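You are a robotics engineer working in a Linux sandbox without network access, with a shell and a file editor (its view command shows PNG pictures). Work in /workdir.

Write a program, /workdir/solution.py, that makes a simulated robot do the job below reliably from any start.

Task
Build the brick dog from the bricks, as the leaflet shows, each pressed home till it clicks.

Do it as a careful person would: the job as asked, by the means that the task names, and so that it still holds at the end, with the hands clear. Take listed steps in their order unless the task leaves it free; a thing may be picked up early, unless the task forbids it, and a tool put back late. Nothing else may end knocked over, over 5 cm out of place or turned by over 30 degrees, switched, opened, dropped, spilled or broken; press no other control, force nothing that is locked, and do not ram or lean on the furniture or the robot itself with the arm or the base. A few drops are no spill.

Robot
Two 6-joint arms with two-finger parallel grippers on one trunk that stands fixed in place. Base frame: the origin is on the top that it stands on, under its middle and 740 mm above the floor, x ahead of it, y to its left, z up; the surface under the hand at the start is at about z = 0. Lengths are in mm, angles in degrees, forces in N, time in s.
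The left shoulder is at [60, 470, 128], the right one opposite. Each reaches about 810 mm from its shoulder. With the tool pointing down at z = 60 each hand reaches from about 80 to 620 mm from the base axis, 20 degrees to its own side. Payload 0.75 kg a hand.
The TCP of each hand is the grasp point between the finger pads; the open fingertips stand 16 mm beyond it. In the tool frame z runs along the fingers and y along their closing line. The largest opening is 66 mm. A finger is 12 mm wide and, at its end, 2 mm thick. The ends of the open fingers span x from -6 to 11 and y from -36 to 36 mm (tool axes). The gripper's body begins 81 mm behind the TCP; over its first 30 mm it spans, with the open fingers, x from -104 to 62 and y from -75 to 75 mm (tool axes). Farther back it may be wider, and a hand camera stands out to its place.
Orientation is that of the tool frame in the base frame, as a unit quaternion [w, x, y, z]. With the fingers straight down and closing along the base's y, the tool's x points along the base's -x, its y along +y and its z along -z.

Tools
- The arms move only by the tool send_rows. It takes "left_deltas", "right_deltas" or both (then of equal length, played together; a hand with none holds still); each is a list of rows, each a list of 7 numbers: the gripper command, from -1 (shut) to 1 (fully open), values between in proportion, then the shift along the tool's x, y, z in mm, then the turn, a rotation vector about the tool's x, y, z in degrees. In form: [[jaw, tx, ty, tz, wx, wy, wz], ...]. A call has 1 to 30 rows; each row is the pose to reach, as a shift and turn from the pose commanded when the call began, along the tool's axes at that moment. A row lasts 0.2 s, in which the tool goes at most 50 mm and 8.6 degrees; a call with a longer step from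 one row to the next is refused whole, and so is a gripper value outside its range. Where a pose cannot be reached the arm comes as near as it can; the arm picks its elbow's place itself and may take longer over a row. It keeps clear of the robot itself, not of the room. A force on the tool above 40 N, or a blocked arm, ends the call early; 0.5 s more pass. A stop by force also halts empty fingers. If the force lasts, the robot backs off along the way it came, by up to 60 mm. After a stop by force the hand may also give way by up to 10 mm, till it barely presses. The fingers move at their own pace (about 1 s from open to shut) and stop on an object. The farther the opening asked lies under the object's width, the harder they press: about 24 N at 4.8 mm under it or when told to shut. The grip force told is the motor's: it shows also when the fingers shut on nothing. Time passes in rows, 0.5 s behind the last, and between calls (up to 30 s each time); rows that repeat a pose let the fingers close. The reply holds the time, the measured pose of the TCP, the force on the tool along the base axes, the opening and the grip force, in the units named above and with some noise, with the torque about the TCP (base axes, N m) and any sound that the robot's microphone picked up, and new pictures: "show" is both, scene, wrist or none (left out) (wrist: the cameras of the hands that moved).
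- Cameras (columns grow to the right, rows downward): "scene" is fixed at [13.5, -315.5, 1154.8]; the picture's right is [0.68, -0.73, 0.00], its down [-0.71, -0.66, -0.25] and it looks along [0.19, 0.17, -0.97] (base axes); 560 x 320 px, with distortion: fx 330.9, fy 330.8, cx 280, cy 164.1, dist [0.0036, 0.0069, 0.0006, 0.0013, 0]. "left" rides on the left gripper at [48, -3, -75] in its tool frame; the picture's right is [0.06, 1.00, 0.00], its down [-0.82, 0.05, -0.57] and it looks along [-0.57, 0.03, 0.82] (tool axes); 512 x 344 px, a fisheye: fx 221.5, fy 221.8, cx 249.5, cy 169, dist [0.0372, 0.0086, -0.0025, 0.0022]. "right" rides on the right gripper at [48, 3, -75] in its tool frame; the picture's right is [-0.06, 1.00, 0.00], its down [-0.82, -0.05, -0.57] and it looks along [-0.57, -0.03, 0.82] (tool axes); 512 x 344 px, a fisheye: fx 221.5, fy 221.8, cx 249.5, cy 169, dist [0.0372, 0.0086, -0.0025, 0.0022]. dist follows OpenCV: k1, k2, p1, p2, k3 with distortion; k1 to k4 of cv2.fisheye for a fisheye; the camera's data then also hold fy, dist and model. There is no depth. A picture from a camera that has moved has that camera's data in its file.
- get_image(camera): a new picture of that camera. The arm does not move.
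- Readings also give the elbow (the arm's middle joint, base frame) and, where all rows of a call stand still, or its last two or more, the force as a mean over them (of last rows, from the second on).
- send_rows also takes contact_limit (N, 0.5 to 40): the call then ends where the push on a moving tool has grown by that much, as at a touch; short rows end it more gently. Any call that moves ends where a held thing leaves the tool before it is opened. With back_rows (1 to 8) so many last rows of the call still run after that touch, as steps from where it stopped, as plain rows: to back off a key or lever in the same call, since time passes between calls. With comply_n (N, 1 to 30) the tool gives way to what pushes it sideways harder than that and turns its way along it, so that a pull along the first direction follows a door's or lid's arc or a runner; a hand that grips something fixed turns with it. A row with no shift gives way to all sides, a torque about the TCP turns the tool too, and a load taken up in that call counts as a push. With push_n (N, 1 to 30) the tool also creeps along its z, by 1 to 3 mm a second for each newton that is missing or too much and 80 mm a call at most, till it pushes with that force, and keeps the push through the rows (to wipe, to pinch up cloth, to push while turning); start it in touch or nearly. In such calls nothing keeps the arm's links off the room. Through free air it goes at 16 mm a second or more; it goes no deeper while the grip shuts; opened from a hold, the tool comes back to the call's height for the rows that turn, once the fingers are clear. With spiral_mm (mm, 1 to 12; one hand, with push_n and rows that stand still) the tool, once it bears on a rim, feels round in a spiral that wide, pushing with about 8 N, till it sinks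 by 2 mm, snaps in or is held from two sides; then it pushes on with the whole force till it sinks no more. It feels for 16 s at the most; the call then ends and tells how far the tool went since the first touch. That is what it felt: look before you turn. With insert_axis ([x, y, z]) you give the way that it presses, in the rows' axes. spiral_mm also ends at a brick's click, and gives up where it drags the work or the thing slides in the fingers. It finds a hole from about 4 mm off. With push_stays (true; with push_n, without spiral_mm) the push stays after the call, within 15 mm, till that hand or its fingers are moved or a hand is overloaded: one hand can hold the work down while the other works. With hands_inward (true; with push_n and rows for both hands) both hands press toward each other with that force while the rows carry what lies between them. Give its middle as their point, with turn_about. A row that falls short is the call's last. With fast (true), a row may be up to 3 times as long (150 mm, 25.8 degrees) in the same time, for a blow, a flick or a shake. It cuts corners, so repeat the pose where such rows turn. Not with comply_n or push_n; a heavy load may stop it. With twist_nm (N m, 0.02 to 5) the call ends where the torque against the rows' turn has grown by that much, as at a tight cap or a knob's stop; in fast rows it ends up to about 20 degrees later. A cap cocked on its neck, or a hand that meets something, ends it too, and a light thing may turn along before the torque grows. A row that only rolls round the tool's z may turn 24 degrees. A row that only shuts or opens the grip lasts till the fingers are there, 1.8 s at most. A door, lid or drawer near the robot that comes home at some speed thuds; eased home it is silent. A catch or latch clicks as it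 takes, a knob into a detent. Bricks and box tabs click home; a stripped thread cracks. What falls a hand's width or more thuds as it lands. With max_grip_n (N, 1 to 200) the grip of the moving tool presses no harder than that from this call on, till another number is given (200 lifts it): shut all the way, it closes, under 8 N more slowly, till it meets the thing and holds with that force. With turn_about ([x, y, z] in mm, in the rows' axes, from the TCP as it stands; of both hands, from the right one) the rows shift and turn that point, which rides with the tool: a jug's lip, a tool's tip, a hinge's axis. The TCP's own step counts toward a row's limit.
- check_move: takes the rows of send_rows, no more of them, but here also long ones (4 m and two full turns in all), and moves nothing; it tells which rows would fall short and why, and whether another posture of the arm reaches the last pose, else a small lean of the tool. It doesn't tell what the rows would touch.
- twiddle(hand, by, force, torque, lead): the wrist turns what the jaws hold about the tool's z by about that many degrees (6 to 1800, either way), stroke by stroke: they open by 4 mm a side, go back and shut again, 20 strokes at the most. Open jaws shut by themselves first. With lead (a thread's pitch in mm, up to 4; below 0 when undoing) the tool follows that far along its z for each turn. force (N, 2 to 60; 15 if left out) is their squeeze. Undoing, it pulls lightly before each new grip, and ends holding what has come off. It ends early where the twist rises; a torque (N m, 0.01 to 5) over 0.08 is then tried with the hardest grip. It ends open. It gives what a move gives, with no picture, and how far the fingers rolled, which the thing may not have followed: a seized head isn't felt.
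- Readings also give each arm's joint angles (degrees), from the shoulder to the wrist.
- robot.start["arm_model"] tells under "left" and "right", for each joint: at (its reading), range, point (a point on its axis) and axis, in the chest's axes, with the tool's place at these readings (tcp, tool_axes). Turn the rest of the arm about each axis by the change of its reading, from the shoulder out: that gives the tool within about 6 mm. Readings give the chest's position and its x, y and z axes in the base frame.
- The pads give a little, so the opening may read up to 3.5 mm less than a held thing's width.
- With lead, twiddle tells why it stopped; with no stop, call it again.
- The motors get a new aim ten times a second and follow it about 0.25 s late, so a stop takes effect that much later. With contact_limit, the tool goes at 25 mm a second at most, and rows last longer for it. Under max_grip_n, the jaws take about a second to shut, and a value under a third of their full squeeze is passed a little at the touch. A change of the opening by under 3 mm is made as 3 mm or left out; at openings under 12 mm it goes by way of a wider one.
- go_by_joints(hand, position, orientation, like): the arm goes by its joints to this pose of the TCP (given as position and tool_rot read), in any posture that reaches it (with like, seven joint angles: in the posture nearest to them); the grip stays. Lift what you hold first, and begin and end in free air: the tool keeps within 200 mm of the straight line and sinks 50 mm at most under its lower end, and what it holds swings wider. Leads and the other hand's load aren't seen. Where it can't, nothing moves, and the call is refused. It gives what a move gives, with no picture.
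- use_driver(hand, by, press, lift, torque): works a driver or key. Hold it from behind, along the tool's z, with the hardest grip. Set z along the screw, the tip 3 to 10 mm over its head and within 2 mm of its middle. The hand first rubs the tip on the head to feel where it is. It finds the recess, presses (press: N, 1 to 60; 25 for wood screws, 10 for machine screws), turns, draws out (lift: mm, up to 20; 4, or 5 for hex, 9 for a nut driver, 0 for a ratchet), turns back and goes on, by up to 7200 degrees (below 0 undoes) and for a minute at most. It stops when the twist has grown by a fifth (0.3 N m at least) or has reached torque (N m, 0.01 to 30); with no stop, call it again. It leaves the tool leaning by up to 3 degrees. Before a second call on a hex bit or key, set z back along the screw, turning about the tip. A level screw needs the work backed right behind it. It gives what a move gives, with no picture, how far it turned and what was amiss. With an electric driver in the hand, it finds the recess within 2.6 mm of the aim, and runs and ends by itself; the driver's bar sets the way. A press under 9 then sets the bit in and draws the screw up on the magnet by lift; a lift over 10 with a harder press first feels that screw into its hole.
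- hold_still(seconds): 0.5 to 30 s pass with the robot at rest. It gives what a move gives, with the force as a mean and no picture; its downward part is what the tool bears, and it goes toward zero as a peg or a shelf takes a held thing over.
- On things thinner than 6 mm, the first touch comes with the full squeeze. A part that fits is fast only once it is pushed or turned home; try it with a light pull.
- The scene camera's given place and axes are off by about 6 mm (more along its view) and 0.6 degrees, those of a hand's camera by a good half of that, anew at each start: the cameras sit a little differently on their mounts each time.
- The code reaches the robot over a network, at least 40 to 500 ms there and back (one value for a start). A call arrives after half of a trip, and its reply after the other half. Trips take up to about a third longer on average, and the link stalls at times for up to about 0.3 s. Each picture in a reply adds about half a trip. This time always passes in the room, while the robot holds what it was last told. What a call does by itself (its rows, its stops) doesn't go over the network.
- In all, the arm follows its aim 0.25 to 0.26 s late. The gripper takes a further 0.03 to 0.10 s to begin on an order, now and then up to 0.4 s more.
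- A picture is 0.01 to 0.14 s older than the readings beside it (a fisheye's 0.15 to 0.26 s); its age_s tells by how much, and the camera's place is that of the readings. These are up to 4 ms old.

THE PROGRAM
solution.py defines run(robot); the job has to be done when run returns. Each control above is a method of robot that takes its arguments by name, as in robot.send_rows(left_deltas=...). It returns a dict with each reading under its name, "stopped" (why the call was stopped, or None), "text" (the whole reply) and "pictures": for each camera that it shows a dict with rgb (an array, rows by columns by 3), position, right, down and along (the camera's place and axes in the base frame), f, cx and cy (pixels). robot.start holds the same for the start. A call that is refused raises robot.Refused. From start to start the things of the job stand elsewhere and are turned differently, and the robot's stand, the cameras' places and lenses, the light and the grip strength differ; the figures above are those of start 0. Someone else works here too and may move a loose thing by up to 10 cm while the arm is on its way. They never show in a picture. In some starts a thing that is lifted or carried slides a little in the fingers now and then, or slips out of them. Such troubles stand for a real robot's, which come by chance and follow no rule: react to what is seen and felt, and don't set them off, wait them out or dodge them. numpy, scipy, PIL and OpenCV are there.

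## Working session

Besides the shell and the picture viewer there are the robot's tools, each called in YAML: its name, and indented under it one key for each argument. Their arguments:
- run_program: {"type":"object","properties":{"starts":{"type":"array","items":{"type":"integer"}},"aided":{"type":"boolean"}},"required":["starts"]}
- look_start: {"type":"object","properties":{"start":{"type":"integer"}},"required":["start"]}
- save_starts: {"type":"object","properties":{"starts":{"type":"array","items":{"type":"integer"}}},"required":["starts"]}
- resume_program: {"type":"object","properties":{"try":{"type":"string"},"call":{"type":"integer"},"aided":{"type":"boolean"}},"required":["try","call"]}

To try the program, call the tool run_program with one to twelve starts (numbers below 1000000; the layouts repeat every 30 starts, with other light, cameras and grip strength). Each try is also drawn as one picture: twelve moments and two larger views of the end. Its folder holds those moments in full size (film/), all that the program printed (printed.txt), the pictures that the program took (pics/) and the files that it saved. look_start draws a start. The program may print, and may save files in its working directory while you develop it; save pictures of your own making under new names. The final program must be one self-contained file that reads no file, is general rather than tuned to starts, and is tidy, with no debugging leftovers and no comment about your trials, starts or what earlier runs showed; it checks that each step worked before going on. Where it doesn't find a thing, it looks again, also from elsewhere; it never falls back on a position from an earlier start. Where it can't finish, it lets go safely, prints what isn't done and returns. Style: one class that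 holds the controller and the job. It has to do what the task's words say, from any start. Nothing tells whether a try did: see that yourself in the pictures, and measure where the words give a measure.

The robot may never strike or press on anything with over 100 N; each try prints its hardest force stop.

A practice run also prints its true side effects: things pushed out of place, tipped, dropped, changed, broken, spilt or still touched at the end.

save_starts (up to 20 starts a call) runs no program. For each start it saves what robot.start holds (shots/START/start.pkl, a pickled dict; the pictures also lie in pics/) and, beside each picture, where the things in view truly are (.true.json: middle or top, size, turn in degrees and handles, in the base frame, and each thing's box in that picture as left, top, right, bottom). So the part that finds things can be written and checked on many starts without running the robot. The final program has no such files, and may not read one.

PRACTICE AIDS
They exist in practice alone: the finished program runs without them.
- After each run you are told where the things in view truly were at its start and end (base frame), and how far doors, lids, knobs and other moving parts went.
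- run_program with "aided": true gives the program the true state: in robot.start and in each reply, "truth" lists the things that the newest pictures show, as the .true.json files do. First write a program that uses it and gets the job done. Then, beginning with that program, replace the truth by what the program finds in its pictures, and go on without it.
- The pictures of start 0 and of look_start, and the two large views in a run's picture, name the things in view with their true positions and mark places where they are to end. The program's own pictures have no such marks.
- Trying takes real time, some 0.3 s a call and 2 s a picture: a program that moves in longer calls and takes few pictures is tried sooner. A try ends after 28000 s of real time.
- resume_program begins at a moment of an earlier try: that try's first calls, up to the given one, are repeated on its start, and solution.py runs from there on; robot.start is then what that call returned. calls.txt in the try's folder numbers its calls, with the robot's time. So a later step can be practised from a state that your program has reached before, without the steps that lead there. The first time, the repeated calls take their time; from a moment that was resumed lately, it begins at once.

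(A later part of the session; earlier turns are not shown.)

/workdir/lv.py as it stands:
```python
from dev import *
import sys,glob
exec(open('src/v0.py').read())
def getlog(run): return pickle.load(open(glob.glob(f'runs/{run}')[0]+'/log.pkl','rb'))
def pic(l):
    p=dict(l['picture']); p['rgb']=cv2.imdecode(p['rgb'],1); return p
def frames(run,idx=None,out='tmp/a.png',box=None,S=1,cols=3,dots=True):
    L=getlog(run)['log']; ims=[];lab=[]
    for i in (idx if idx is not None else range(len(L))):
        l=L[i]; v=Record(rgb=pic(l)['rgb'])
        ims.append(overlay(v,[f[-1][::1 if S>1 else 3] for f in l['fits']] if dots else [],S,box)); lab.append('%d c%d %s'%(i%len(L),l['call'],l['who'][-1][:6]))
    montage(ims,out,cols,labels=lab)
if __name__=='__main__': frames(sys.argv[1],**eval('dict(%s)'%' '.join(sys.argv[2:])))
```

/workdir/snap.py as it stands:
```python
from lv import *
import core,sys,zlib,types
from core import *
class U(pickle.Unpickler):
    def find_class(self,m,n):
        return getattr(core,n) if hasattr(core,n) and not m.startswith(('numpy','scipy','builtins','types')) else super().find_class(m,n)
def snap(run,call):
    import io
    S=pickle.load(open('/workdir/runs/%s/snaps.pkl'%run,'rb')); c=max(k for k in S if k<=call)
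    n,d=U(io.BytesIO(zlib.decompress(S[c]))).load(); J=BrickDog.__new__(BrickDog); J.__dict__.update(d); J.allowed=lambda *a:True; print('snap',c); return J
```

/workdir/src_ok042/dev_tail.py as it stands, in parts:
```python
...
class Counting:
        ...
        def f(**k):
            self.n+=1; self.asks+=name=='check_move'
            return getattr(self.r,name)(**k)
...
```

```bash
cd /workdir; cat src/j0.py
```

```text
# The soft arms. An arm's errors: six joint offsets, the sag of two joints, and a twist each at the tool and at the base.

ARM_SPREAD = np.array([1.5, 1.5, 1.5, 2, 2, 2.5, 1, 1, 0.7, 0.7, 0.7, 0.2, 0.2, 0.3, 2, 2, 2, 0.4, 0.4, 0.5])
ARM_DRIFT = np.r_[0.03, 0.03, 0.04, 0.06, 0.06, 0.06, np.zeros(8), 0.15, 0.15, 0.15, 0, 0, 0]
SIGHT_NOISE = np.diag(np.array([0.15, 0.15, 0.3, 0.12, 0.12, 0.08]) ** 2)
DITHER = np.array([0.3, 0, 0.8, 0.5, 0.5, 0.5])
STIFFNESS = np.array([4900, 4900, 4900, 2500, 2500, 2500])  # N mm per degree
HOVER = 5.5  # how high over its landing place the hand is shaken, so that it doesn't rub on the studs
DETOUR = 4.0  # what it is worth, in the planner's costs, to save putting a brick down and taking it anew
SMALLEST_AREA = 350  # square mm; a smaller patch that is wholly in view is a shadow or a glint
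MOST_ROWS, MOST_SURVEYS, MOST_ATTEMPTS = 22, 8, 30
SURVEY_ROWS = {'left': (110, 340), 'right': (-110, -320, -500)}
SURVEY_VIEWS = ((290, 6), (330, 24), (230, -8), (230, -30))

def bend(chain, q, errors):
    out = q + errors[:6]
    out[1:3] += errors[6:8] * forward(chain, q)[1][2, 1:3] * 180 / np.pi / 400
    return out

def true_tool(chain, q, errors):
    return from_twist(errors[14:]) @ forward(chain, bend(chain, q, errors))[0] @ from_twist(errors[8:14])

def slopes(function, x, step=0.01):
    y = function(x)
    return np.array([(function(x + d) - y) / step for d in np.eye(len(x)) * step]).T

def resting_lead(chain, q, rising=0):
    """How far the command has to lead the joints to bear the arm's weight, and the shoulder's friction going up or down."""
    lever = np.abs(forward(chain, q)[1][2, 1:3]) * 180 / np.pi
    return np.array([0, -0.0022 * lever[0] * (1 + 0.55 * rising), -0.0013 * lever[1], 0, 0, 0])

def joint_path(chain, start, goal, pace):
    motions = [forward(chain, q)[1] @ (goal - start) for q in (start, goal)]
    gap, twist = (max(np.linalg.norm(motion[part]) for motion in motions) for part in (slice(3), slice(3, 6)))
    count = int(np.ceil(max(gap / pace, twist / min(7.5, pace / 2)) - 1e-3))
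    return list(np.linspace(start, goal, count + 1)[1:])

class Setback(Exception):
    """Something that another attempt may put right."""

class Defeat(Exception):
    """Something that further attempts will not put right."""

class BrickDog:
    """The controller and the job."""

    def __init__(self, robot):
        self.robot, self.steps = robot, leaflet_steps()
        self.state, self.cov = np.zeros(0), np.zeros((0, 0))
        self.dog, self.dog_seen, self.loose, self.fallen = None, False, [], None
        self.feet, self.walls, self.surveys = [], [], 0
        self.joints = self.clicks = self.pops = self.pushes = 0
        start = robot.start
        chest = pose(start['chest position'], Rotation.from_matrix(np.array(start['chest axes'], float).T).as_matrix())
        self.arms = [Record(hand=hand, side=side, chain=make_chain(start['arm_model'][hand], chest), jaw=1.0, q=None,
                            held=None, exact=False, parked=False, slots=self.add_state(np.zeros(20), ARM_SPREAD))
                     for hand, side in (('left', 1), ('right', -1))]
        self.read(start)
        for arm in self.arms:
            view = make_view(start['pictures'][arm.hand])
            arm.mount = inverse(fit_fingers(view, inverse(view.camera) @ arm.reading, arm.width).T)
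            arm.command = arm.q.copy()

    # Belief: one Kalman filter holds the errors of both arms and the places of all things.

    def add_state(self, values, spread):
        slots = len(self.state) + np.arange(len(values))
        self.state, self.cov = np.r_[self.state, values], np.pad(self.cov, (0, len(values)))
        self.cov[slots, slots] = np.square(spread)
        return slots

    def listen(self, reply):
        """Takes in a reply's sounds: a click makes a joint, a pop undoes one."""
        heard = ' '.join(re.findall('heard:.*', reply.get('text', '')))
        clicks, pops = heard.count('click'), heard.count('pop')
        self.joints, self.clicks, self.pops = self.joints + clicks - pops, self.clicks + clicks, self.pops + pops
        return reply

    def read(self, reply):
        self.pictures = dict(self.listen(reply).get('pictures') or {})
        for arm in self.arms:
            arm.reading = quaternion_pose(reply[arm.hand + '_position'], reply[arm.hand + '_tool_rot'])
            arm.width, arm.push = reply[arm.hand + '_grip_width'], reply[arm.hand + '_wrist_force'][2]
            told = np.array(reply[arm.hand + '_joint angles'], float)[JOINTS]
            q = solve_joints(arm.chain, arm.reading, told)
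            q = told if q is None or np.abs(q - told).max() > 1 else q
            if arm.q is not None:
                self.cov[arm.slots, arm.slots] += ARM_DRIFT ** 2 * np.linalg.norm(q - arm.q) / 30
            arm.q = q

    def tool(self, arm, q=None):
        return true_tool(arm.chain, arm.q if q is None else q, self.state[arm.slots])

    def place_of(self, thing):
        """The thing's frame on the table."""
        x, y, yaw = self.state[thing.slots]
        return flat(x, y, 0, yaw)

    def pose_of(self, thing):
        """The brick's own frame, which differs from its place only where it lies askew."""
        return self.place_of(thing) @ thing.parts[0][1]

    def set_place(self, thing, place, spread=15.0):
        self.state[thing.slots] = [*place[:2, 3], heading(place)]
        self.cov[thing.slots], self.cov[:, thing.slots] = 0, 0
        self.cov[thing.slots, thing.slots] = spread ** 2

    def set_askew(self, thing, T):
        T = raised(T, max(0, -apply(T, hull_points(thing.kind))[:, 2].min()))
        self.set_place(thing, pose(apply(T, mass_centre(thing.kind))), 1.0)
        thing.askew, thing.parts = True, [(shape(thing.kind), inverse(self.place_of(thing)) @ T)]

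    def new_thing(self, kind, place):
        thing = Record(kind=kind, parts=[(shape(kind), UPRIGHT)], slots=self.add_state(np.zeros(3), 1), askew=False,
                       known=False, fresh=False, noticed=False, votes={}, misfits={}, detail=0.0, looks=0, banned=set())
        self.set_place(thing, place)
        return thing

    def forget(self, thing):
        self.loose = [other for other in self.loose if other is not thing]

    def gap_to(self, thing, point):
        return np.linalg.norm(self.state[thing.slots[:2]] - point[:2])

    def prediction(self, arm, thing):
        """Where the camera should see the thing, and how that depends on the belief."""
        def seen(x):
            return inverse(true_tool(arm.chain, arm.q, x[:20]) @ arm.mount) @ flat(x[20], x[21], 0, x[22])
        slots = np.r_[arm.slots, thing.slots]
        T = seen(self.state[slots])
        A = slopes(lambda x: to_twist(inverse(T) @ seen(x)), self.state[slots])
        return Record(T=T, A=A, slots=slots, S=A @ self.cov[np.ix_(slots, slots)] @ A.T)

    def update(self, arm, view, thing, fit):
        """Takes in a fitted pose. One far from the belief means that the thing was moved."""
        if thing.askew:
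            self.set_askew(thing, view.camera @ fit.T @ thing.parts[0][1])
            return True
        before = self.state.copy(), self.cov.copy()
        for _ in range(2):
            expected = self.prediction(arm, thing)
            S = expected.S + 2 * np.linalg.inv(fit.H) + SIGHT_NOISE
            surprise = to_twist(inverse(expected.T) @ fit.free)
            if surprise @ np.linalg.solve(S, surprise) < 36:
                gain = self.cov[:, expected.slots] @ expected.A.T @ np.linalg.inv(S)
                self.state += gain @ surprise
                self.cov -= gain @ S @ gain.T
                view.camera = self.tool(arm) @ arm.mount
                thing.seen = view.camera @ fit.T
                return True
            self.set_place(thing, view.camera @ fit.T)
        self.state, self.cov = before
        return False

    # Seeing

    def look(self, arm):
        picture = self.pictures.pop(arm.hand, None) or self.listen(self.robot.get_image(camera=arm.hand))['pictures'][arm.hand]
        return make_view(picture, self.tool(arm) @ arm.mount)

    def firm_parts(self, thing):
        """The parts whose places are sure: of the dog, only those that have clicked."""
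        return thing.parts[:max(self.joints, 0) + 1]

    def covers(self, arm, T, thing=None):
        """What may hide a thing whose pose in the camera's frame is T, in the thing's frame."""
        tool = inverse(T) @ inverse(arm.mount)
        covers = finger_covers(tool, arm.width)
        if arm.held and arm.held is not thing:
            covers.append((shape(arm.held.kind), tool @ arm.grip))
        if self.dog and self.dog is thing:
            covers += thing.parts[len(self.firm_parts(thing)):]
        elif self.dog:
            dog = tool @ inverse(self.tool(arm)) @ self.place_of(self.dog)
            covers += [(s, dog @ place) for s, place in self.dog.parts[1:]]
        return covers

    def measure(self, arm, view, thing, T, slack=None):
        """Fits the thing from the pose T in the camera's frame; with slack (mm), also from where its colours lie."""
        upright = np.sqrt(np.diag(self.prediction(arm, thing).S)[2:5]) + [0.7, 0.4, 0.4] + 1.5 * thing.askew
        starts, parts = [T], self.firm_parts(thing)
        if slack is not None:
            starts.append(fit_borders(view, T, parts, self.covers(arm, T, thing), (slack, slack, *upright, slack)).T)
        fits = [fit_edges(view, start, parts, self.covers(arm, start, thing), (5, 5, *upright, 5)) for start in starts]
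        return max(fits, key=lambda fit: fit.match)

    def sight(self, arm, view, thing, looseness=0.1):
        """Finds a known thing near its believed place."""
        self.cov[thing.slots, thing.slots] += looseness ** 2
        expected = self.prediction(arm, thing)
        fit = self.measure(arm, view, thing, expected.T, 4 + 2 * np.sqrt(expected.S[0, 0] + expected.S[1, 1]))
        least = 40 if thing is not self.dog else 150 if fit.match > 0.5 else 300
        return fit.match > 0.35 and fit.count > least and self.update(arm, view, thing, fit)

    def check_grip(self, arm, view):
        """Measures how the brick sits in the fingers. It can slide and turn only between the pads."""
        if arm.width < arm.held.width - 6:
            self.lose(arm)
            raise Setback('the brick has left the fingers')
        s = shape(arm.held.kind)
        centre = pose(apply(arm.grip, UP * s.height / 2))
        parts = [(s, inverse(centre) @ arm.grip)]

        def fit_from(x, z, tilt, give):
            guess = centre @ pose((x, 0, z), turn(y=tilt))
            spread = (4 * give, 1, 4 * give, 1, 6 * give, 4 if s.form == 'round' else 1)
            T = inverse(arm.mount) @ guess
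            return fit_edges(view, T, parts, self.covers(arm, T, arm.held), spread)
        best = fit_from(0, 0, 0, 0.3)
        for wanted, margin, tilts in ((arm.held.match - 0.05, 0.025, (0, -12, 12)), (0.37, 0.1, range(-84, 85, 14))):
            if best.match < wanted:
                fits = [fit_from(x, z, tilt, 1) for x, z, tilt in product((0, -4, 4), (0, -3, 4), tilts)]
                other = max(fits, key=lambda fit: fit.match * (fit.count > 0.6 * best.count))
                best = other if other.match > best.match + margin else best
        arm.grip, arm.held.match = arm.mount @ best.T @ parts[0][1], best.match
        return best

    def hidden(self, arm, view, parts=()):
        """The pixels behind the fingers, the held brick and the given parts of the dog."""
        tool = self.tool(arm)
        hulls = [apply(tool, hull) for hull in finger_hulls(arm.width)]
        if arm.held:
            hulls.append(apply(tool @ arm.grip, hull_points(arm.held.kind)))
        return shadow_mask(view, hulls + [apply(self.place_of(self.dog) @ place, hull_points(s.kind)) for s, place in parts])

    def spot_dog(self, arm, view, looseness=0.1):
        if self.dog and is_below(view, self.place_of(self.dog)[:3, 3]) and self.sight(arm, view, self.dog, looseness):
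            return True
        guess = plate_guess(view, self.hidden(arm, view))
        if guess is None or guess.share < 0.3 or not is_below(view, np.array([guess.x, guess.y])):
            return False
        dog = self.dog or self.new_thing('base', flat(guess.x, guess.y, 0, guess.yaw))
        known = self.state[dog.slots[2]]
        yaw = known + wrap(guess.yaw - known, 180)
        fits = [self.measure(arm, view, dog, inverse(view.camera) @ flat(guess.x, guess.y, 0, yaw + half), 15)
                for half in (0, 180)[:len(dog.parts)]]
        fit = max(fits, key=lambda fit: fit.match)
        if fit.match > 0.35 and fit.count > 600 and self.update(arm, view, dog, fit):
            self.dog = dog
            return True
        return False

    def foot(self):
        """The x of the leaflet's foot, once a survey has found it."""
        return self.feet[0][0] if self.feet else None

    def scan(self, arm):
        """Takes a picture and brings the list of loose bricks up to date."""
        view = self.look(arm)
        self.dog_seen |= self.spot_dog(arm, view)
        view.arm, view.hidden = arm, self.hidden(arm, view, self.dog.parts if self.dog else ())
        for thing in self.loose:
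            thing.fresh = thing.noticed = False
        for blob in sorted(blobs(view, view.hidden, self.foot()), key=lambda blob: blob.cut):
            self.note_blob(arm, view, blob)
        self.loose = [thing for thing in self.loose if thing.fresh or thing.askew or not self.is_gone(view, thing)]
        return view

    def is_gone(self, view, thing):
        place = self.place_of(thing)
        others = [body for other in self.loose if other is not thing and (other.fresh or other.known > thing.known)
                  for body in self.solids_of(other)]
        if distances(others + self.fixtures()[1:], apply(place, UP[None] * 6)).min() < (0 if thing.known else 11):
            return True
        uv = project(view, apply(inverse(view.camera) @ place, box_surface([(-8, 8), (-8, 8), (6, 6)], 4)))
        in_view = sample(view.usable * (view.hidden == 0).astype(np.uint8), uv, cv2.INTER_NEAREST).all()
        if thing.noticed or not in_view or not is_below(view, place[:3, 3]):
            return False
        return sample(view.colour[CHANNEL['wood']], uv).mean() > 0.8

    def may_be_brick(self, view, centre):
        near = min(np.linalg.norm((centre - arm.chain.shoulder)[:2]) for arm in self.arms)
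        return is_below(view, centre) and centre[0] > -70 and centre[1] > -790 and near < 760 and distances(self.fixtures(), centre[None]).min() > 3

    def note_blob(self, arm, view, blob):
        centre, whole = blob.point, blob.cut < 0.05
        if not self.may_be_brick(view, centre) or (whole and blob.area < SMALLEST_AREA):
            return
        thing = min((t for t in self.loose if family(t.kind) == blob.colours and not (whole and t.fresh)),
                    key=lambda t: self.gap_to(t, centre), default=None)
        if thing is None or self.gap_to(thing, centre) > (28 if whole and thing.known and not thing.askew else 45):
            thing = self.new_thing(next(k for k in KINDS if KINDS[k][0] in blob.colours and KINDS[k][1] < 4), pose(centre))
            self.loose.append(thing)
        thing.noticed = True
        if not whole or thing.askew:
            return
        upright = np.sqrt(np.diag(self.prediction(arm, thing).S)[2:5]) + [1, 0.5, 0.5]
        guesses = identify(view, blob, self.covers(arm, inverse(view.camera)), (5, 5, *upright, 5))
        thing.detail = max(thing.detail, blob.detail)
        thing.misfits = {kind: min(misfit, thing.misfits.get(kind, np.inf)) for kind, misfit in blob.misfits.items()}
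        for kind in {g.kind for g in guesses}:
            lag = guesses[0].score - max(g.score for g in guesses if g.kind == kind)
            thing.votes[kind] = thing.votes.get(kind, 0) + blob.detail ** 4 * np.exp(-2 * lag)
        best = next((g for g in guesses if g.kind == max(thing.votes, key=thing.votes.get)), None)
        if best is None:
            return
        offset = self.state[thing.slots[2]] - heading(best.place)
        place = best.place @ flat(0, 0, 0, offset - wrap(offset, symmetry(best.kind)))
        if not thing.known or thing.kind != best.kind:
            thing.kind, thing.parts, thing.known = best.kind, [(shape(best.kind), UPRIGHT)], True
            self.set_place(thing, place)
        fit = self.measure(arm, view, thing, inverse(view.camera) @ place)
        thing.fresh = fit.count > 0 and self.update(arm, view, thing, fit)

    # Room to move

    def fixtures(self):
        """The table, the camera's pole, the arms' bases, the walls and the leaflet."""
        solids = [TABLE, solid(UPRIGHT, (POLE, POLE), 2000, POLE), solid(UPRIGHT, (48, 48), 50, 48)]
        for arm in self.arms:
            solids += [solid(flat(*arm.chain.shoulder[:2], 0, yaw), (100, 41), 15) for yaw in (0, 45, 90, 135)]
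            solids += [solid(flat(*arm.chain.shoulder[:2], 0, 0), (r, r), top, r) for r, top in ((66, 70), (52, 170))]
        return solids + self.walls + [leaflet_solid(*foot) for foot in self.feet]

    def solids_of(self, thing):
        return [body for s, part in thing.parts for body in part_solids(s, self.place_of(thing) @ part)]

    def obstacles(self, skip=None, later=()):
        """Everything that the hand has to stay clear of, with the given steps already built."""
        things = [thing for thing in self.loose if thing is not skip and thing.detail > 0] + [self.dog] * bool(self.dog)
        solids = [body for thing in things for body in self.solids_of(thing)]
        solids += [body for step in later for body in part_solids(shape(step.kind), self.place_of(self.dog) @ step.site)]
        return solids + self.fixtures()

    def elbow_room(self, arm, q):
        return distances([TABLE] + self.walls, elbow_of(arm.chain, q)[None]).min() - ELBOW

    def joints_for(self, arm, target, seed=None):
        """Joints that truly bring the hand to a pose, or None if it is too far or the pole or a wall is in the arm's way."""
        errors = self.state[arm.slots]
        target = inverse(from_twist(errors[14:])) @ target @ inverse(from_twist(errors[8:14]))
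        span = apply(target, -WRIST * UP) - arm.chain.shoulder
        links = arm.chain.shoulder[:2] + np.linspace(0, 1, 25)[:, None] * span[:2]
        if np.linalg.norm(span) > STRETCH or np.linalg.norm(links, axis=1).min() < POLE + 48:
            return None
        bent = solve_joints(arm.chain, target, seed)
        if bent is None:
            return None
        q = bent - errors[:6]
        q += bent - bend(arm.chain, q, errors)
        within = (q > arm.chain.limits[:, 0] + 2.5).all() and (q < arm.chain.limits[:, 1] - 2.5).all()
        return q if within and self.elbow_room(arm, q) > 0 else None

    def over(self, arm, tool, height):
        """A pose so far above another. Near the arm's base it also lies farther out along the fingers' pads,
        as far as the walls leave room."""
        out, along = (tool[:3, 3] - arm.chain.shoulder) * [1, 1, 0], unit(np.cross(tool[:3, 1], UP))
        for slant in (0.7, 0.35, 0, -0.35) if np.linalg.norm(out) < 175 else ():
            rise = UP + slant * np.sign(along @ out) * along
            if clearance([TABLE] + self.walls, pose(80 * rise) @ tool, hand_points(OPENING)) > 0:
                return pose(height * rise) @ tool
        return raised(tool, height)

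    def allowed(self, arm, target, heights=(0,)):
        """Near its own base, asks whether the arm may go to a pose and so far above it, with a little to spare."""
        inward = (arm.chain.shoulder - target[:3, 3]) * [1, 1, 0]
        for height in heights if np.linalg.norm(inward) < 215 else ():
            q = self.joints_for(arm, pose(3 * unit(inward)) @ self.over(arm, target, height))
            if q is None:
                return False
            row = to_twist(inverse(forward(arm.chain, arm.command)[0]) @ forward(arm.chain, q)[0])
            reply = self.listen(self.robot.check_move(**{arm.hand + '_deltas': [[arm.jaw, *row.tolist()]]}))
            if 'no clear posture' in reply['text']:
                return False
        return True

    def reach(self, arm, target, seed=None, pivot=None):
        """Joints for the target, leaning about the pivot as far as the arm's length or its elbow makes it necessary."""
        pivot = target[:3, 3] if pivot is None else pivot
        outward = unit((pivot - arm.chain.shoulder) * [1, 1, 0])
        for lean in sorted(range(45, -25, -3), key=abs):
            q = self.joints_for(arm, turned_about(target, pivot, turn(*np.cross(outward, UP) * lean)), seed)
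            if q is not None:
                return q
        raise Setback('a pose is out of reach')

    # Moving

    def play(self, arm, path, show=False):
        """Sends joint poses as rows. Returns False if the call was cut short."""
        for first in range(0, len(path), MOST_ROWS):
            part = path[first:first + MOST_ROWS]
            back = inverse(forward(arm.chain, arm.command)[0])
            rows = [[arm.jaw, *to_twist(back @ forward(arm.chain, q)[0]).tolist()] for q in part]
            pictures = 'wrist' if show and first + MOST_ROWS >= len(path) else 'none'
            reply = self.robot.send_rows(**{arm.hand + '_deltas': rows}, show=pictures)
            self.read(reply)
            arm.command, arm.parked = part[-1].copy(), False
            if reply['stopped'] or 'out of reach' in reply['text']:
                arm.command, arm.exact = arm.q.copy(), False
                if arm.held and 'left the tool' in reply['text']:
                    self.lose(arm)
                    raise Setback('the brick has slipped out of the fingers')
                return False
        return True

    def synchronise(self, arm):
        """After a stop the commanded pose is known only roughly; a move by joints sets it anew."""
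        q = arm.q + resting_lead(arm.chain, arm.q)
        T = forward(arm.chain, q)[0]
        x, y, z, w = Rotation.from_matrix(T[:3, :3]).as_quat().tolist()
        self.read(self.robot.go_by_joints(hand=arm.hand, position=T[:3, 3].tolist(), orientation=[w, x, y, z],
                                          like=np.insert(q, 2, 0).tolist()))
        arm.command, arm.exact = q, True

    def has_strayed(self, arm, q):
        """Near its force limit the robot may take the measured pose for its command, and doesn't always say so."""
        gap = pose_gap(forward(arm.chain, q)[0], arm.reading)
        strayed = np.linalg.norm(gap[:3]) > 20 or np.linalg.norm(gap[3:]) > 3.5
        if strayed:
            arm.command, arm.exact = arm.q + resting_lead(arm.chain, arm.q), False
        return strayed

    def follow(self, arm, waypoints, pace=35.0, show=False):
        path = [arm.command]
        for last, q in zip([arm.q] + waypoints, waypoints):
            path += joint_path(arm.chain, path[-1], q + resting_lead(arm.chain, q, np.sign(last[1] - q[1])), pace)
        arm.lead = resting_lead(arm.chain, waypoints[-1], -1)
        if not self.play(arm, path[1:] + path[-1:], show):
            raise Setback('a move was stopped')
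        if arm.exact and self.has_strayed(arm, waypoints[-1]):
            raise Setback('the arm is not where it was sent')

    def load_points(self, arm):
        points = hand_points(max(arm.width, (arm.jaw + 1) * OPENING / 2))
        return np.vstack([points, apply(arm.grip, brick_points(arm.held.kind))]) if arm.held else points

    def via(self, arm, q, height, nearest=0, farthest=999, ahead=-999):
        """The pose of q, raised to a height, drawn ahead of the pole and to a distance from the shoulder, if that can be."""
        T = self.tool(arm, q)
        point = np.maximum(T[:3, 3], (ahead, -999, height))
        out = (point - arm.chain.shoulder) * [1, 1, 0]
        point += unit(out) * (np.clip(np.linalg.norm(out), nearest, farthest) - np.linalg.norm(out))
        try:
            return self.reach(arm, pose(point, T[:3, :3]), q)
        except Setback:
            return q

    def route(self, arm, goal):
        """The lowest way to the goal with room to spare, so that whatever slips falls only a little."""
        def room(q):
            return np.r_[rooms(solids, self.tool(arm, q), points), self.elbow_room(arm, q) + 10]

        def shortfalls(waypoints, wanted):
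            path = [q for a, b in zip(waypoints, waypoints[1:]) for q in joint_path(arm.chain, a, b, 25)] + waypoints[-1:]
            least = np.min([room(q) for q in path], 0)
            return (wanted - least).max(), (np.minimum(wanted, 3) - least).max()
        solids, points, best = self.obstacles(), self.load_points(arm), None
        at_ends = [np.minimum(room(q) - 2, 20) for q in (arm.q, goal)]
        on_high = np.minimum(np.min([room(self.via(arm, q, 200)) for q in (arm.q, goal)], 0) - 2, 20)
        for height in (65, 90, 120, 150, 180, 210, 240):
            up, back = ([q] + [self.via(arm, q, h) for h in (height / 2 + 10, height)] for q in (arm.q, goal))
            ends = shortfalls(up, at_ends[0]), shortfalls(back, at_ends[1])
            for bounds in ((200,), (230, 420), (230, 520, 170), (280, 320)):
                across = [up[-1]] + [self.via(arm, q, height, *bounds) for q in (arm.q, goal)] + [back[-1]]
                short, danger = np.max([*ends, shortfalls(across, on_high)], 0)
                if best is None or short + 3 * max(danger, 0) < best.cost - 1:
                    best = Record(cost=short + 3 * max(danger, 0), danger=danger, waypoints=up[1:] + across[1:3] + back[::-1])
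                if best.cost <= 1:
                    return best.waypoints
        if best.danger > 5:
            raise Setback('there is no free way')
        return best.waypoints

    def travel(self, arm, goal, show=True):
        for other in self.arms:
            if other is not arm:
                self.park(other)
        self.go(arm, goal, show)

    def go(self, arm, goal, show=False):
        self.follow(arm, self.route(arm, goal), 28.0 if arm.held else 40.0, show and arm.exact)
        if not arm.exact:
            self.synchronise(arm)
            self.follow(arm, [goal], show=show)

    def park(self, arm):
        if not arm.parked:
            self.go(arm, self.reach(arm, down(280, 450 * arm.side, 230, 0)))
            arm.parked = True
```

```bash
cd /workdir; export OMP_NUM_THREADS=1 OPENBLAS_NUM_THREADS=1; cat t37.py | head -30; for c in 43 124 263 300 339 509; do echo "== $c"; python t37.py 043_start102 $c 2>&1 | cut -c1-170 | head -30; done
```

```text
from snap import *
np.set_printoptions(suppress=True,precision=1,linewidth=160)
J=snap(sys.argv[1],int(sys.argv[2]))
print('feet',J.feet,'walls',[inverse(w.back)[:3,3] for w in J.walls][:1])
for t in J.loose: print(t.kind,t.known,J.state[t.slots],round(t.detail,2),t.looks,len(t.banned))
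== 43
snap 26
feet [(np.float64(483.1220679520482), np.float64(-252.75808034610213), np.float64(175.55158192558062)), (np.float64(490.7100293726811), np.float64(630.8363558501356), np.
black 2x3 True [387.  213.  106.4] 0.7 0 0
white 2x4 True [ 317.5 -231.8   16.2] 0.7 0 0
white 2x8 True [299.3 215.7  78.1] 0.69 0 0
white 1x2 True [278.1 -18.1 -23.7] 0.72 0 0
orange 2x2 True [368.5  76.8  19.2] 0.76 0 0
orange 2x2 True [ 351.2 -110.9   -6. ] 0.71 0 0
orange 2x2 True [ 221.3 -283.7    4.9] 0.72 0 0
red round True [429.  -66.2 -38.7] 0.68 0 0
blue plate True [ 331.9 -426.8  -26.5] 0.7 0 0
orange 2x2 True [ 403.3 -271.1  -17.8] 0.7 0 0
white 2x4 True [ 410.9 -477.8  -78.1] 0.7 0 0
black round True [ 114.  -315.5    1.6] 0.67 0 0
orange slope True [ 196.1    0.8 -114.6] 0.69 0 0
white 2x4 True [ 101.5 -252.9  -26.7] 0.64 0 0
black slope True [ 117.1   25.1 -164. ] 0.65 0 0
orange 2x4 True [ 49.7 171.4  13.9] 0.61 0 0
white 1x2 False [369.6 438.6   0. ] 0.71 0 0
white 1x2 False [286.2 443.3   0. ] 0.71 0 0
black slope True [246.5 339.6 -33.5] 0.76 0 0
white 1x2 False [212.4 441.5   0. ] 0.69 0 0
orange 2x3 True [466.1 224.3  43.4] 0.62 0 0
white 1x2 False [461.3 432.    0. ] 0.62 0 0
white 1x2 False [470.4 513.7   0. ] 0.55 0 0
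white 1x2 False [206.1 540.7   0. ] 0.62 0 0
white 1x2 False [289.5 547.5   0. ] 0.61 0 0
white 1x2 False [282.6 661.7   0. ] 0.0 0 0
white 1x2 False [375.8 547.    0. ] 0.61 0 0
white 1x2 False [336.3 659.6   0. ] 0.5 0 0
== 124
snap 108
feet [(np.float64(483.1220679520482), np.float64(-252.75808034610213), np.float64(175.55158192558062)), (np.float64(490.7100293726811), np.float64(630.8363558501356), np.
black 2x3 True [386.9 213.2 106.5] 0.7 0 0
white 2x8 True [299.2 215.8  78.2] 0.69 0 0
white 1x2 True [278.2 -17.8 -23.6] 0.72 0 0
orange 2x2 True [368.5  77.   19.2] 0.76 0 0
orange 2x2 True [ 351.3 -110.6   -5.9] 0.71 0 0
orange 2x2 True [ 221.6 -283.4    5. ] 0.72 0 0
red round True [428.9 -65.9 -38.6] 0.68 0 0
blue plate True [ 332.4 -426.3  -26.4] 0.95 0 0
orange 2x2 True [ 403.5 -270.7  -17.7] 0.7 0 0
white 2x4 True [ 411.4 -477.1  -78. ] 0.7 0 0
black round True [ 114.4 -315.3    1.6] 0.67 0 1
orange slope True [ 196.2    0.9 -114.5] 0.69 0 0
white 2x4 True [ 101.8 -252.8  -26.7] 0.64 0 0
black slope True [ 117.2   25.2 -163.9] 0.65 0 0
orange 2x4 True [ 49.7 171.4  13.9] 0.61 0 0
white 1x2 False [369.6 438.6   0. ] 0.71 0 0
white 1x2 False [286.2 443.3   0. ] 0.71 0 0
black slope True [246.4 339.7 -33.4] 0.76 0 0
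white 1x2 False [212.4 441.5   0. ] 0.69 0 0
orange 2x3 True [465.9 224.6  43.5] 0.62 0 0
white 1x2 False [461.3 432.    0. ] 0.62 0 0
white 1x2 False [470.4 513.7   0. ] 0.55 0 0
white 1x2 False [206.1 540.7   0. ] 0.62 0 0
white 1x2 False [289.5 547.5   0. ] 0.61 0 0
white 1x2 False [282.6 661.7   0. ] 0.0 0 0
white 1x2 False [375.8 547.    0. ] 0.61 0 0
white 1x2 False [336.3 659.6   0. ] 0.5 0 0
white 1x2 False [ 243.  -177.8    0. ] 0.0 0 0
== 263
snap 247
feet [(np.float64(483.1220679520482), np.float64(-252.75808034610213), np.float64(175.55158192558062)), (np.float64(490.7100293726811), np.float64(630.8363558501356), np.
black 2x3 True [386.7 213.3 106.5] 0.7 0 0
white 2x8 True [299.  216.   78.1] 0.69 0 0
orange 2x2 True [368.2  77.2  19.2] 0.91 0 0
orange 2x2 True [ 221.3 -283.1    5. ] 0.72 0 0
blue plate True [ 331.9 -425.9  -26.4] 0.95 0 0
orange 2x2 True [ 403.1 -270.4  -17.7] 0.7 0 0
white 2x4 True [ 410.9 -476.7  -78. ] 0.7 0 0
black round True [ 114.1 -314.7    1.4] 1.45 0 1
orange slope True [ 195.9    1.2 -114.6] 0.69 0 0
black slope True [ 117.    25.5 -163.9] 0.65 0 0
orange 2x4 True [ 49.5 171.8  13.9] 0.61 0 0
white 1x2 False [369.6 438.6   0. ] 0.71 0 0
white 1x2 False [286.2 443.3   0. ] 0.71 0 0
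black slope True [246.3 339.9 -33.5] 0.76 0 0
white 1x2 False [212.4 441.5   0. ] 0.69 0 0
orange 2x3 True [465.7 224.7  43.4] 0.62 0 0
white 1x2 False [461.3 432.    0. ] 0.62 0 0
white 1x2 False [470.4 513.7   0. ] 0.55 0 0
white 1x2 False [206.1 540.7   0. ] 0.62 0 0
white 1x2 False [289.5 547.5   0. ] 0.61 0 0
white 1x2 False [282.6 661.7   0. ] 0.0 0 0
white 1x2 False [375.8 547.    0. ] 0.61 0 0
white 1x2 False [336.3 659.6   0. ] 0.5 0 0
white 1x2 False [ 243.  -177.8    0. ] 0.0 0 0
white 1x2 False [283.2  -0.5   0. ] 0.0 0 0
== 300
snap 284
feet [(np.float64(483.1220679520482), np.float64(-252.75808034610213), np.float64(175.55158192558062)), (np.float64(490.7100293726811), np.float64(630.8363558501356), np.
black 2x3 True [386.6 213.4 106.5] 0.7 0 0
white 2x8 True [299.  216.   78.2] 0.69 0 0
orange 2x2 True [368.1  77.3  19.2] 0.91 0 0
orange 2x2 True [ 221.3 -283.     5. ] 0.72 0 0
blue plate True [ 332.  -425.9  -26.4] 0.95 0 0
white 2x4 True [ 411.1 -476.7  -78. ] 0.7 0 0
black round True [ 114.1 -314.7    1.4] 1.45 0 1
orange slope True [ 195.9    1.2 -114.5] 0.69 0 0
black slope True [ 117.    25.5 -163.9] 0.65 0 0
orange 2x4 True [ 49.5 171.8  13.9] 0.61 0 0
white 1x2 False [369.6 438.6   0. ] 0.71 0 0
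white 1x2 False [286.2 443.3   0. ] 0.71 0 0
black slope True [246.2 339.9 -33.5] 0.76 0 0
white 1x2 False [212.4 441.5   0. ] 0.69 0 0
orange 2x3 True [465.6 224.7  43.5] 0.62 0 0
white 1x2 False [461.3 432.    0. ] 0.62 0 0
white 1x2 False [470.4 513.7   0. ] 0.55 0 0
white 1x2 False [206.1 540.7   0. ] 0.62 0 0
white 1x2 False [289.5 547.5   0. ] 0.61 0 0
white 1x2 False [282.6 661.7   0. ] 0.0 0 0
white 1x2 False [375.8 547.    0. ] 0.61 0 0
white 1x2 False [336.3 659.6   0. ] 0.5 0 0
white 1x2 False [ 243.  -177.8    0. ] 0.0 0 0
white 1x2 False [283.2  -0.5   0. ] 0.0 0 0
== 339
snap 323
feet [(np.float64(483.1220679520482), np.float64(-252.75808034610213), np.float64(175.55158192558062)), (np.float64(490.7100293726811), np.float64(630.8363558501356), np.
black 2x3 True [386.9 213.2 106. ] 1.31 0 0
orange 2x2 True [368.4  77.4  19.2] 0.91 0 0
orange 2x2 True [ 221.4 -282.8    4.9] 0.72 0 0
blue plate True [ 332.1 -425.8  -26.4] 0.95 0 0
white 2x4 True [ 411.1 -476.6  -78. ] 0.7 0 0
black round True [ 114.2 -314.4    1.4] 1.45 0 1
orange slope True [ 196.3    1.5 -115.2] 1.32 0 0
black slope True [ 117.3   26.  -165. ] 1.05 0 0
orange 2x4 True [ 50.4 172.   13.8] 0.61 0 0
white 1x2 False [369.6 438.6   0. ] 0.71 0 0
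white 1x2 False [286.2 443.3   0. ] 0.71 0 0
black slope True [246.7 339.5 -33.5] 0.76 0 0
white 1x2 False [212.4 441.5   0. ] 0.69 0 0
orange 2x3 True [465.9 224.7  43.6] 1.03 0 0
white 1x2 False [461.3 432.    0. ] 0.62 0 0
white 1x2 False [470.4 513.7   0. ] 0.55 0 0
white 1x2 False [206.1 540.7   0. ] 0.62 0 0
white 1x2 False [289.5 547.5   0. ] 0.61 0 0
white 1x2 False [282.6 661.7   0. ] 0.0 0 0
white 1x2 False [375.8 547.    0. ] 0.61 0 0
white 1x2 False [336.3 659.6   0. ] 0.5 0 0
white 1x2 False [ 243.  -177.8    0. ] 0.0 0 0
white 1x2 False [283.2  -0.5   0. ] 0.0 0 0
white 2x8 True [296.1  -5.7  60.1] 1.25 0 0
== 509
snap 493
feet [(np.float64(483.26140494798614), np.float64(-250.14831474943102), np.float64(178.28277446205894)), (np.float64(490.9939284282639), np.float64(633.7709597248606), np
black 2x3 True [386.7 213.6 106. ] 1.31 0 0
orange 2x2 True [368.3  77.4  19.4] 1.09 0 0
orange 2x2 True [ 221.5 -282.9    4.7] 1.09 0 0
blue plate True [ 332.5 -425.3  -26.4] 0.95 0 0
white 2x4 True [ 411.6 -476.   -77.9] 0.7 0 0
black round True [ 114.6 -314.7    1.7] 1.45 0 1
orange slope True [ 196.1    0.8 -115.5] 1.32 0 0
black slope True [ 117.4   25.2 -164.4] 1.23 1 0
orange 2x4 True [ 49.8 171.1  13.9] 0.88 0 0
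white 1x2 False [369.6 438.6   0. ] 1.28 1 0
white 1x2 False [286.2 443.3   0. ] 0.71 0 0
black slope True [245.8 339.7 -33.4] 0.95 0 0
white 1x2 False [212.4 441.5   0. ] 0.69 0 0
orange 2x3 True [465.7 225.1  43.6] 1.03 0 0
white 1x2 False [461.3 432.    0. ] 1.22 1 0
white 1x2 False [470.4 513.7   0. ] 0.55 1 0
white 1x2 False [206.1 540.7   0. ] 1.0 0 0
white 1x2 False [289.5 547.5   0. ] 0.61 0 0
white 1x2 False [282.6 661.7   0. ] 0.0 2 0
white 1x2 False [375.8 547.    0. ] 1.26 1 0
white 1x2 False [336.3 659.6   0. ] 1.24 0 0
white 1x2 False [ 243.  -177.8    0. ] 0.0 3 0
white 1x2 False [ 196.8 -185.6    0. ] 0.0 3 0
white 1x2 False [ 141.2 -176.5    0. ] 0.0 3 0
white 1x2 False [437.2 559.7   0. ] 1.25 1 0
blue plate False [390.3 745.9   0. ] 1.17 0 0
white 1x2 False [557.2 611.5   0. ] 0.0 2 0
white 1x2 False [403.6 398.6   0. ] 0.0 2 0
```

```bash
cd /workdir; export OMP_NUM_THREADS=1 OPENBLAS_NUM_THREADS=1; python fr.py 043_start102 "(309,310,317,323,457,523)" "S=1,cols=3,dots=False" 2>&1 | tail -3; cat fr.py | head -50
```

```text
309 ['put_down', 'scan'] [('black slope', 0.62, 173), ('orange slope', 0.72, 208), ('held', 0.6, 600)]
317 ['put_down', 'scan'] [('held', 0.63, 601)]
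457 ['look_at', 'scan'] [('base', 0.52, 841), ('black slope', 0.49, 201), ('orange slope', 0.65, 206)]
from lv import *
run=sys.argv[1]; calls=eval(sys.argv[2]); kw=eval('dict(%s)'%' '.join(sys.argv[3:]))
L=getlog(run)['log']; idx=[i for i,l in enumerate(L) if l['call'] in calls]
for i in idx: print(L[i]['call'],L[i]['who'][-2:],[(f[0],round(f[1],2),f[2]) for f in L[i]['fits']][:8])
frames(run,idx,**kw)
```

```bash
cd /workdir; export OMP_NUM_THREADS=1 OPENBLAS_NUM_THREADS=1; for c in 165 215 250; do echo "== $c"; python t37.py 043_start102 $c 2>&1 | cut -c1-170 | grep -E "snap|1x2.* (2[4-9].\.|-)" | head -30; done; cat > t48.py <<'E'
from lv import *
run=sys.argv[1]; a,b=int(sys.argv[2]),int(sys.argv[3])
L=getlog(run)['log']
for l in L:
    if a<=l['call']<=b and l['who'][-1]=='scan': print(l['call'],l['who'][-3:],[(f[0],round(f[1],2),f[2]) for f in l['fits']][:8])
E
python t48.py 043_start102 108 330 | cut -c1-250; cat snap.py; cat src/dev_tail.py
```

```text
== 165
snap 162
white 1x2 True [278.1 -17.7 -23.7] 0.72 0 0
white 1x2 False [ 243.  -177.8    0. ] 0.0 0 0
== 215
snap 212
white 1x2 False [ 243.  -177.8    0. ] 0.0 0 0
== 250
snap 247
white 1x2 False [ 243.  -177.8    0. ] 0.0 0 0
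white 1x2 False [283.2  -0.5   0. ] 0.0 0 0
125 ['pick', 'approach', 'scan'] [('base', 0.61, 1698), ('white 2x4', 0.61, 377), ('black round', 0.57, 192)]
126 ['pick', 'approach', 'scan'] [('base', 0.6, 1502), ('white 2x4', 0.67, 378), ('black round', 0.6, 192)]
181 ['pick', 'approach', 'scan'] [('orange 2x2', 0.59, 244), ('red round', 0.58, 212)]
182 ['pick', 'approach', 'scan'] [('orange 2x2', 0.59, 243), ('red round', 0.63, 209)]
229 ['pick', 'approach', 'scan'] [('base', 0.61, 1882), ('orange 2x2', 0.65, 242), ('orange 2x2', 0.69, 224)]
230 ['pick', 'approach', 'scan'] [('base', 0.62, 1336), ('orange 2x2', 0.74, 225)]
264 ['pick', 'approach', 'scan'] [('orange 2x2', 0.7, 224)]
265 ['pick', 'approach', 'scan'] [('orange 2x2', 0.72, 225)]
302 ['pick', 'approach', 'scan'] [('black 2x3', 0.68, 341), ('white 2x8', 0.64, 643), ('orange 2x3', 0.67, 329)]
303 ['pick', 'approach', 'scan'] [('black 2x3', 0.71, 341), ('orange 2x3', 0.67, 323), ('white 2x8', 0.67, 631)]
309 ['put_down', 'put_down', 'scan'] [('black slope', 0.62, 173), ('orange slope', 0.72, 208), ('held', 0.6, 600)]
317 ['put_down', 'put_down', 'scan'] [('held', 0.63, 601)]
from lv import *
import core,sys,zlib,types
from core import *
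class U(pickle.Unpickler):
    def find_class(self,m,n):
        return getattr(core,n) if hasattr(core,n) and not m.startswith(('numpy','scipy','builtins','types')) else super().find_class(m,n)
def snap(run,call):
    import io
    S=pickle.load(open('/workdir/runs/%s/snaps.pkl'%run,'rb')); c=max(k for k in S if k<=call)
    n,d=U(io.BytesIO(zlib.decompress(S[c]))).load(); J=BrickDog.__new__(BrickDog); J.__dict__.update(d); J.allowed=lambda *a:True; print('snap',c); return J

import pickle, time, traceback, base64, zlib
np.set_printoptions(suppress=True, precision=2, linewidth=160)
def brief(r):
    return [l[:230] for l in r['text'].split('\n') if not l.startswith(('left_','right_','chest','t:','truth','right joints','left joints','stops so far'))]
OUT=open('dev.txt','w'); RESUME=None
class Counting:
    def __init__(self,robot): self.r=robot; self.n=0; self.asks=0; self.start=robot.start; self.Refused=robot.Refused
    def __getattr__(self,name):
        def f(**k):
            self.n+=1; self.asks+=name=='check_move'
            return getattr(self.r,name)(**k)
        return f
class Dev(BrickDog):
    def __init__(self, robot):
        self.log=[]; self.hov=[]; self.landings=[]; self.t=0; self.forces=[]; self.snaps={}; robot=Counting(robot); self.robot=robot
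        if RESUME:
            robot.n,d=pickle.loads(zlib.decompress(base64.b64decode(RESUME))); self.__dict__.update(d); self.pictures={}; self.reply={}; self.pushes=d.get('pushes',0)
        else: super().__init__(robot)
    @property
    def calls(self): return self.robot.n
    def say(self,*a): print('[%d %.0f]'%(self.calls,self.t),*a,file=OUT,flush=True)
    def read(self, reply):
        super().read(reply); self.t=reply['t']; self.reply=reply
        b=brief(reply)
        if self.calls>0 and (b and (b!=['heard: click'] or not any(f.name=='press' for f in traceback.extract_stack()[-7:])) or reply['stopped']): self.say('  reply',b,*([(a.hand,self.tool(a)[:3,3],self.tool(a)[:3,2],self.tool(a)[:3,0]) for a in self.arms if not a.parked] if reply['stopped'] else ()))
    def listen(self,reply):
        if 'left_position' not in reply and 'heard' in reply.get('text',''): self.say('  SIDE reply',reply['text'][-200:])
        return super().listen(reply)
    def advance(self):
        self.snaps[self.calls]=zlib.compress(pickle.dumps((self.calls,{k:v for k,v in self.__dict__.items() if k not in('robot','log','hov','landings','snaps','pictures','reply')})))
        super().advance()
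    def choose_direction(self):
        if not RESUME: super().choose_direction()
    def is_done(self,step):
        r=super().is_done(step)
        if r: self.say('DONE',step.number,step.kind,'pushes',self.pushes,'pops',self.pops,'asks',self.robot.asks)
        return r
    def look(self, arm):
        if arm.hand not in self.pictures:
            self.pictures[arm.hand]=self.listen(self.robot.get_image(camera=arm.hand))['pictures'][arm.hand]
        p=dict(self.pictures[arm.hand]); v=super().look(arm)
        p['rgb']=cv2.imencode('.png',p['rgb'])[1]
        self.log.append(dict(picture=p,camera=v.camera.copy(),hand=arm.hand,q=arm.q.copy(),tool=self.tool(arm),mount=arm.mount,width=arm.width,t=self.t,call=self.calls,fits=[],
                             held=arm.held and arm.held.kind,grip=getattr(arm,'grip',None),who=[f.name for f in traceback.extract_stack()[-5:-1]],foot=self.foot(),
                             fallen=self.fallen and self.fallen.kind,dog=self.dog and (self.place_of(self.dog),len(self.dog.parts)),truth=self.reply.get('truth')))
        return v
    def measure(self, arm, view, thing, T, slack=None):
        f=super().measure(arm, view, thing, T, slack)
        self.log[-1]['fits'].append((thing.kind,f.match,f.count,f.T,f.uv.astype(np.float32))); return f
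    def update(self, arm, view, thing, fit):
        before=self.state[thing.slots].copy(); ok=super().update(arm, view, thing, fit)
        self.log[-1]['camera']=view.camera.copy()
        if not ok: self.say('  rejected',thing.kind,round(fit.match,2),fit.count,to_twist(inverse(self.place_of(thing))@view.camera@fit.T))
        elif thing is self.dog and np.abs(before-self.state[thing.slots]).max()>5: self.say('  dog moved',before,self.state[thing.slots])
        return ok
    def has_strayed(self,arm,q):
        g=pose_gap(forward(arm.chain,q)[0],arm.reading); r=super().has_strayed(arm,q)
        if np.linalg.norm(g[:3])>12 or np.linalg.norm(g[3:])>2: self.say('  STRAY',r,g,traceback.extract_stack()[-3].name)
        return r
    def report(self,trouble): self.say('SETBACK',trouble)
    def check_grip(self,arm,view):
        g=arm.grip; f=super().check_grip(arm,view); d=to_twist(arm.grip@inverse(g)); d[:3]=arm.grip[:3,3]-g[:3,3]
        self.log[-1]['fits'].append(('held',f.match,f.count,f.T,f.uv.astype(np.float32)))
        if np.abs(d).max()>1.2 or f.match<.45: self.say('  grip %.2f %d'%(f.match,f.count),d)
        return f
    def take_stock(self,arm,site,looseness=1.0):
        l=super().take_stock(arm,site,looseness)
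        if not self.dog_seen: self.say('  UNSEEN dog',[(f[0],round(f[1],2),f[2]) for f in self.log[-1]['fits']])
        if self.landings and self.landings[-1]['call']==self.calls: self.landings[-1].update(shift=self.dog.seen[:2,:2]@l.shift,above=l.above,aside=l.aside,after=self.dog.seen)
        if l.above<9: self.say('  lying aside %.2f above %.2f'%(l.aside,l.above),to_twist(l.gap),'F',arm.push,'n',getattr(self,'tries',0),'m %.2f %.2f'%(self.log[-1]['fits'][0][1],self.log[-1]['fits'][-1][1]))
        return l
    def press(self,arm,*a):
        self.forces=[]; z=self.tool(arm)[2,3]; c=self.joints; r=super().press(arm,*a)
        self.say('  press',' '.join('%.0f/%.1f%s'%(f,z-h,s) for f,h,s in self.forces)); return r
    def play(self,arm,path,show=False):
        r=super().play(arm,path,show); self.hov.append((arm.q.copy(),arm.command.copy(),arm.push)); self.forces=self.forces[-40:]+[(arm.push,float(self.tool(arm)[2,3]),''.join(re.findall('heard:(.*)',self.reply['text'])))]; return r
    def touch_down(self,arm,target,beside=(0,0)):
        c=self.calls; self.hov=[]; super().touch_down(arm,target,beside); self.tries=self.calls-c-1
        g=self.joints_for(arm,target,arm.q); J=forward(arm.chain,g)[1]
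        self.landings.append(dict(call=self.calls,hand=arm.hand,goal=g,J=J,qs=self.hov[:],target=target,tool=self.tool(arm),held=bool(arm.held),seen=self.dog.seen))
    def plan_pick(self,things,step=None):
        p=super().plan_pick(things,step); T=self.pose_of(p.thing)@p.way.tool
        self.say('plan',p.thing.kind,self.state[p.thing.slots],p.arm.hand,'cost %.1f/%.1f'%(p.cost,p.way.cost),p.way.key,'ASKEW %s'%self.pose_of(p.thing)[2] if p.thing.askew else ''); return p
    def put_down(self,arm,step):
        r=best_release(arm.held.kind,arm.grip,arm.held.width); self.say('put down',arm.held.kind,'' if r.lie is UPRIGHT else ('FLIP',r.lie[2],round(r.cost,1)))
        super().put_down(arm,step); self.say('  at',self.tool(arm)[:3,3])
    def look_at(self,centre,heights,twist=0,arms=None): self.say('look at',centre[:2],round(heights[0])); return super().look_at(centre,heights,twist,arms)
    def survey(self):
        super().survey(); self.say('SURVEYED known',sum(t.known for t in self.loose),'unknown',sum(not t.known for t in self.loose),'foot',np.round(self.foot() or 0))
    def standing(self,arm,step):
        l=super().standing(arm,step); self.say('TOP PRESS',step.number,'standing',l and to_twist(l.gap)); return l
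    def spot_fallen(self,view,near,radius):
        G=super().spot_fallen(view,near,radius); g=max(G,key=lambda g:g.score,default=None)
        if g: self.log[-1]['fits'].append(('FALLEN',g.fit.match,g.fit.count,g.fit.T,g.fit.uv.astype(np.float32)))
        self.say('  fallen?',len(G),*((middle_of(g),g.place[2],round(g.fit.match,2),round(g.score,1)) if g else ())); return G
    def confirm(self,guess):
        g=super().confirm(guess); self.say('CONFIRM',middle_of(guess),middle_of(g),g.place[2],g.leans,'%.1f %.2f'%(g.worth,g.match),'' if g.worth>4 and g.match>.44 else 'NO'); return g
    def is_gone(self,view,thing):
        g=super().is_gone(view,thing)
        if g and thing.known: self.say('  gone',thing.kind,self.state[thing.slots],thing.noticed)
        return g
    def settle(self,arm,target,tolerance,tries=4):
        c=self.calls; r=super().settle(arm,target,tolerance,tries)
        if not r: self.say('  settle',r,self.calls-c,pose_gap(target,self.tool(arm)),self.reply[arm.hand+'_wrist_force'],self.reply[arm.hand+'_torque'],arm.lead)
        return r
    def inventory(self):
        return [(t.kind,t.known,self.state[t.slots].round(1).tolist(),round(t.detail,2),{k:round(v,2) for k,v in t.votes.items()}) for t in self.loose]
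    def save(self):
        pickle.dump(dict(log=self.log,landings=self.landings,loose=self.inventory(),dog=self.dog and self.state[self.dog.slots]),open('log.pkl','wb'))
        pickle.dump(self.snaps,open('snaps.pkl','wb'))

def run(robot):
    J=Dev(robot); t0=time.process_time()
    try: J.work()
    except Exception: J.say(traceback.format_exc())
    finally: J.save()
    print('parts',J.dog and len(J.dog.parts)-1,'joints',J.joints,'clicks',J.clicks,'t',J.t,'cpu %.0f'%(time.process_time()-t0))
```

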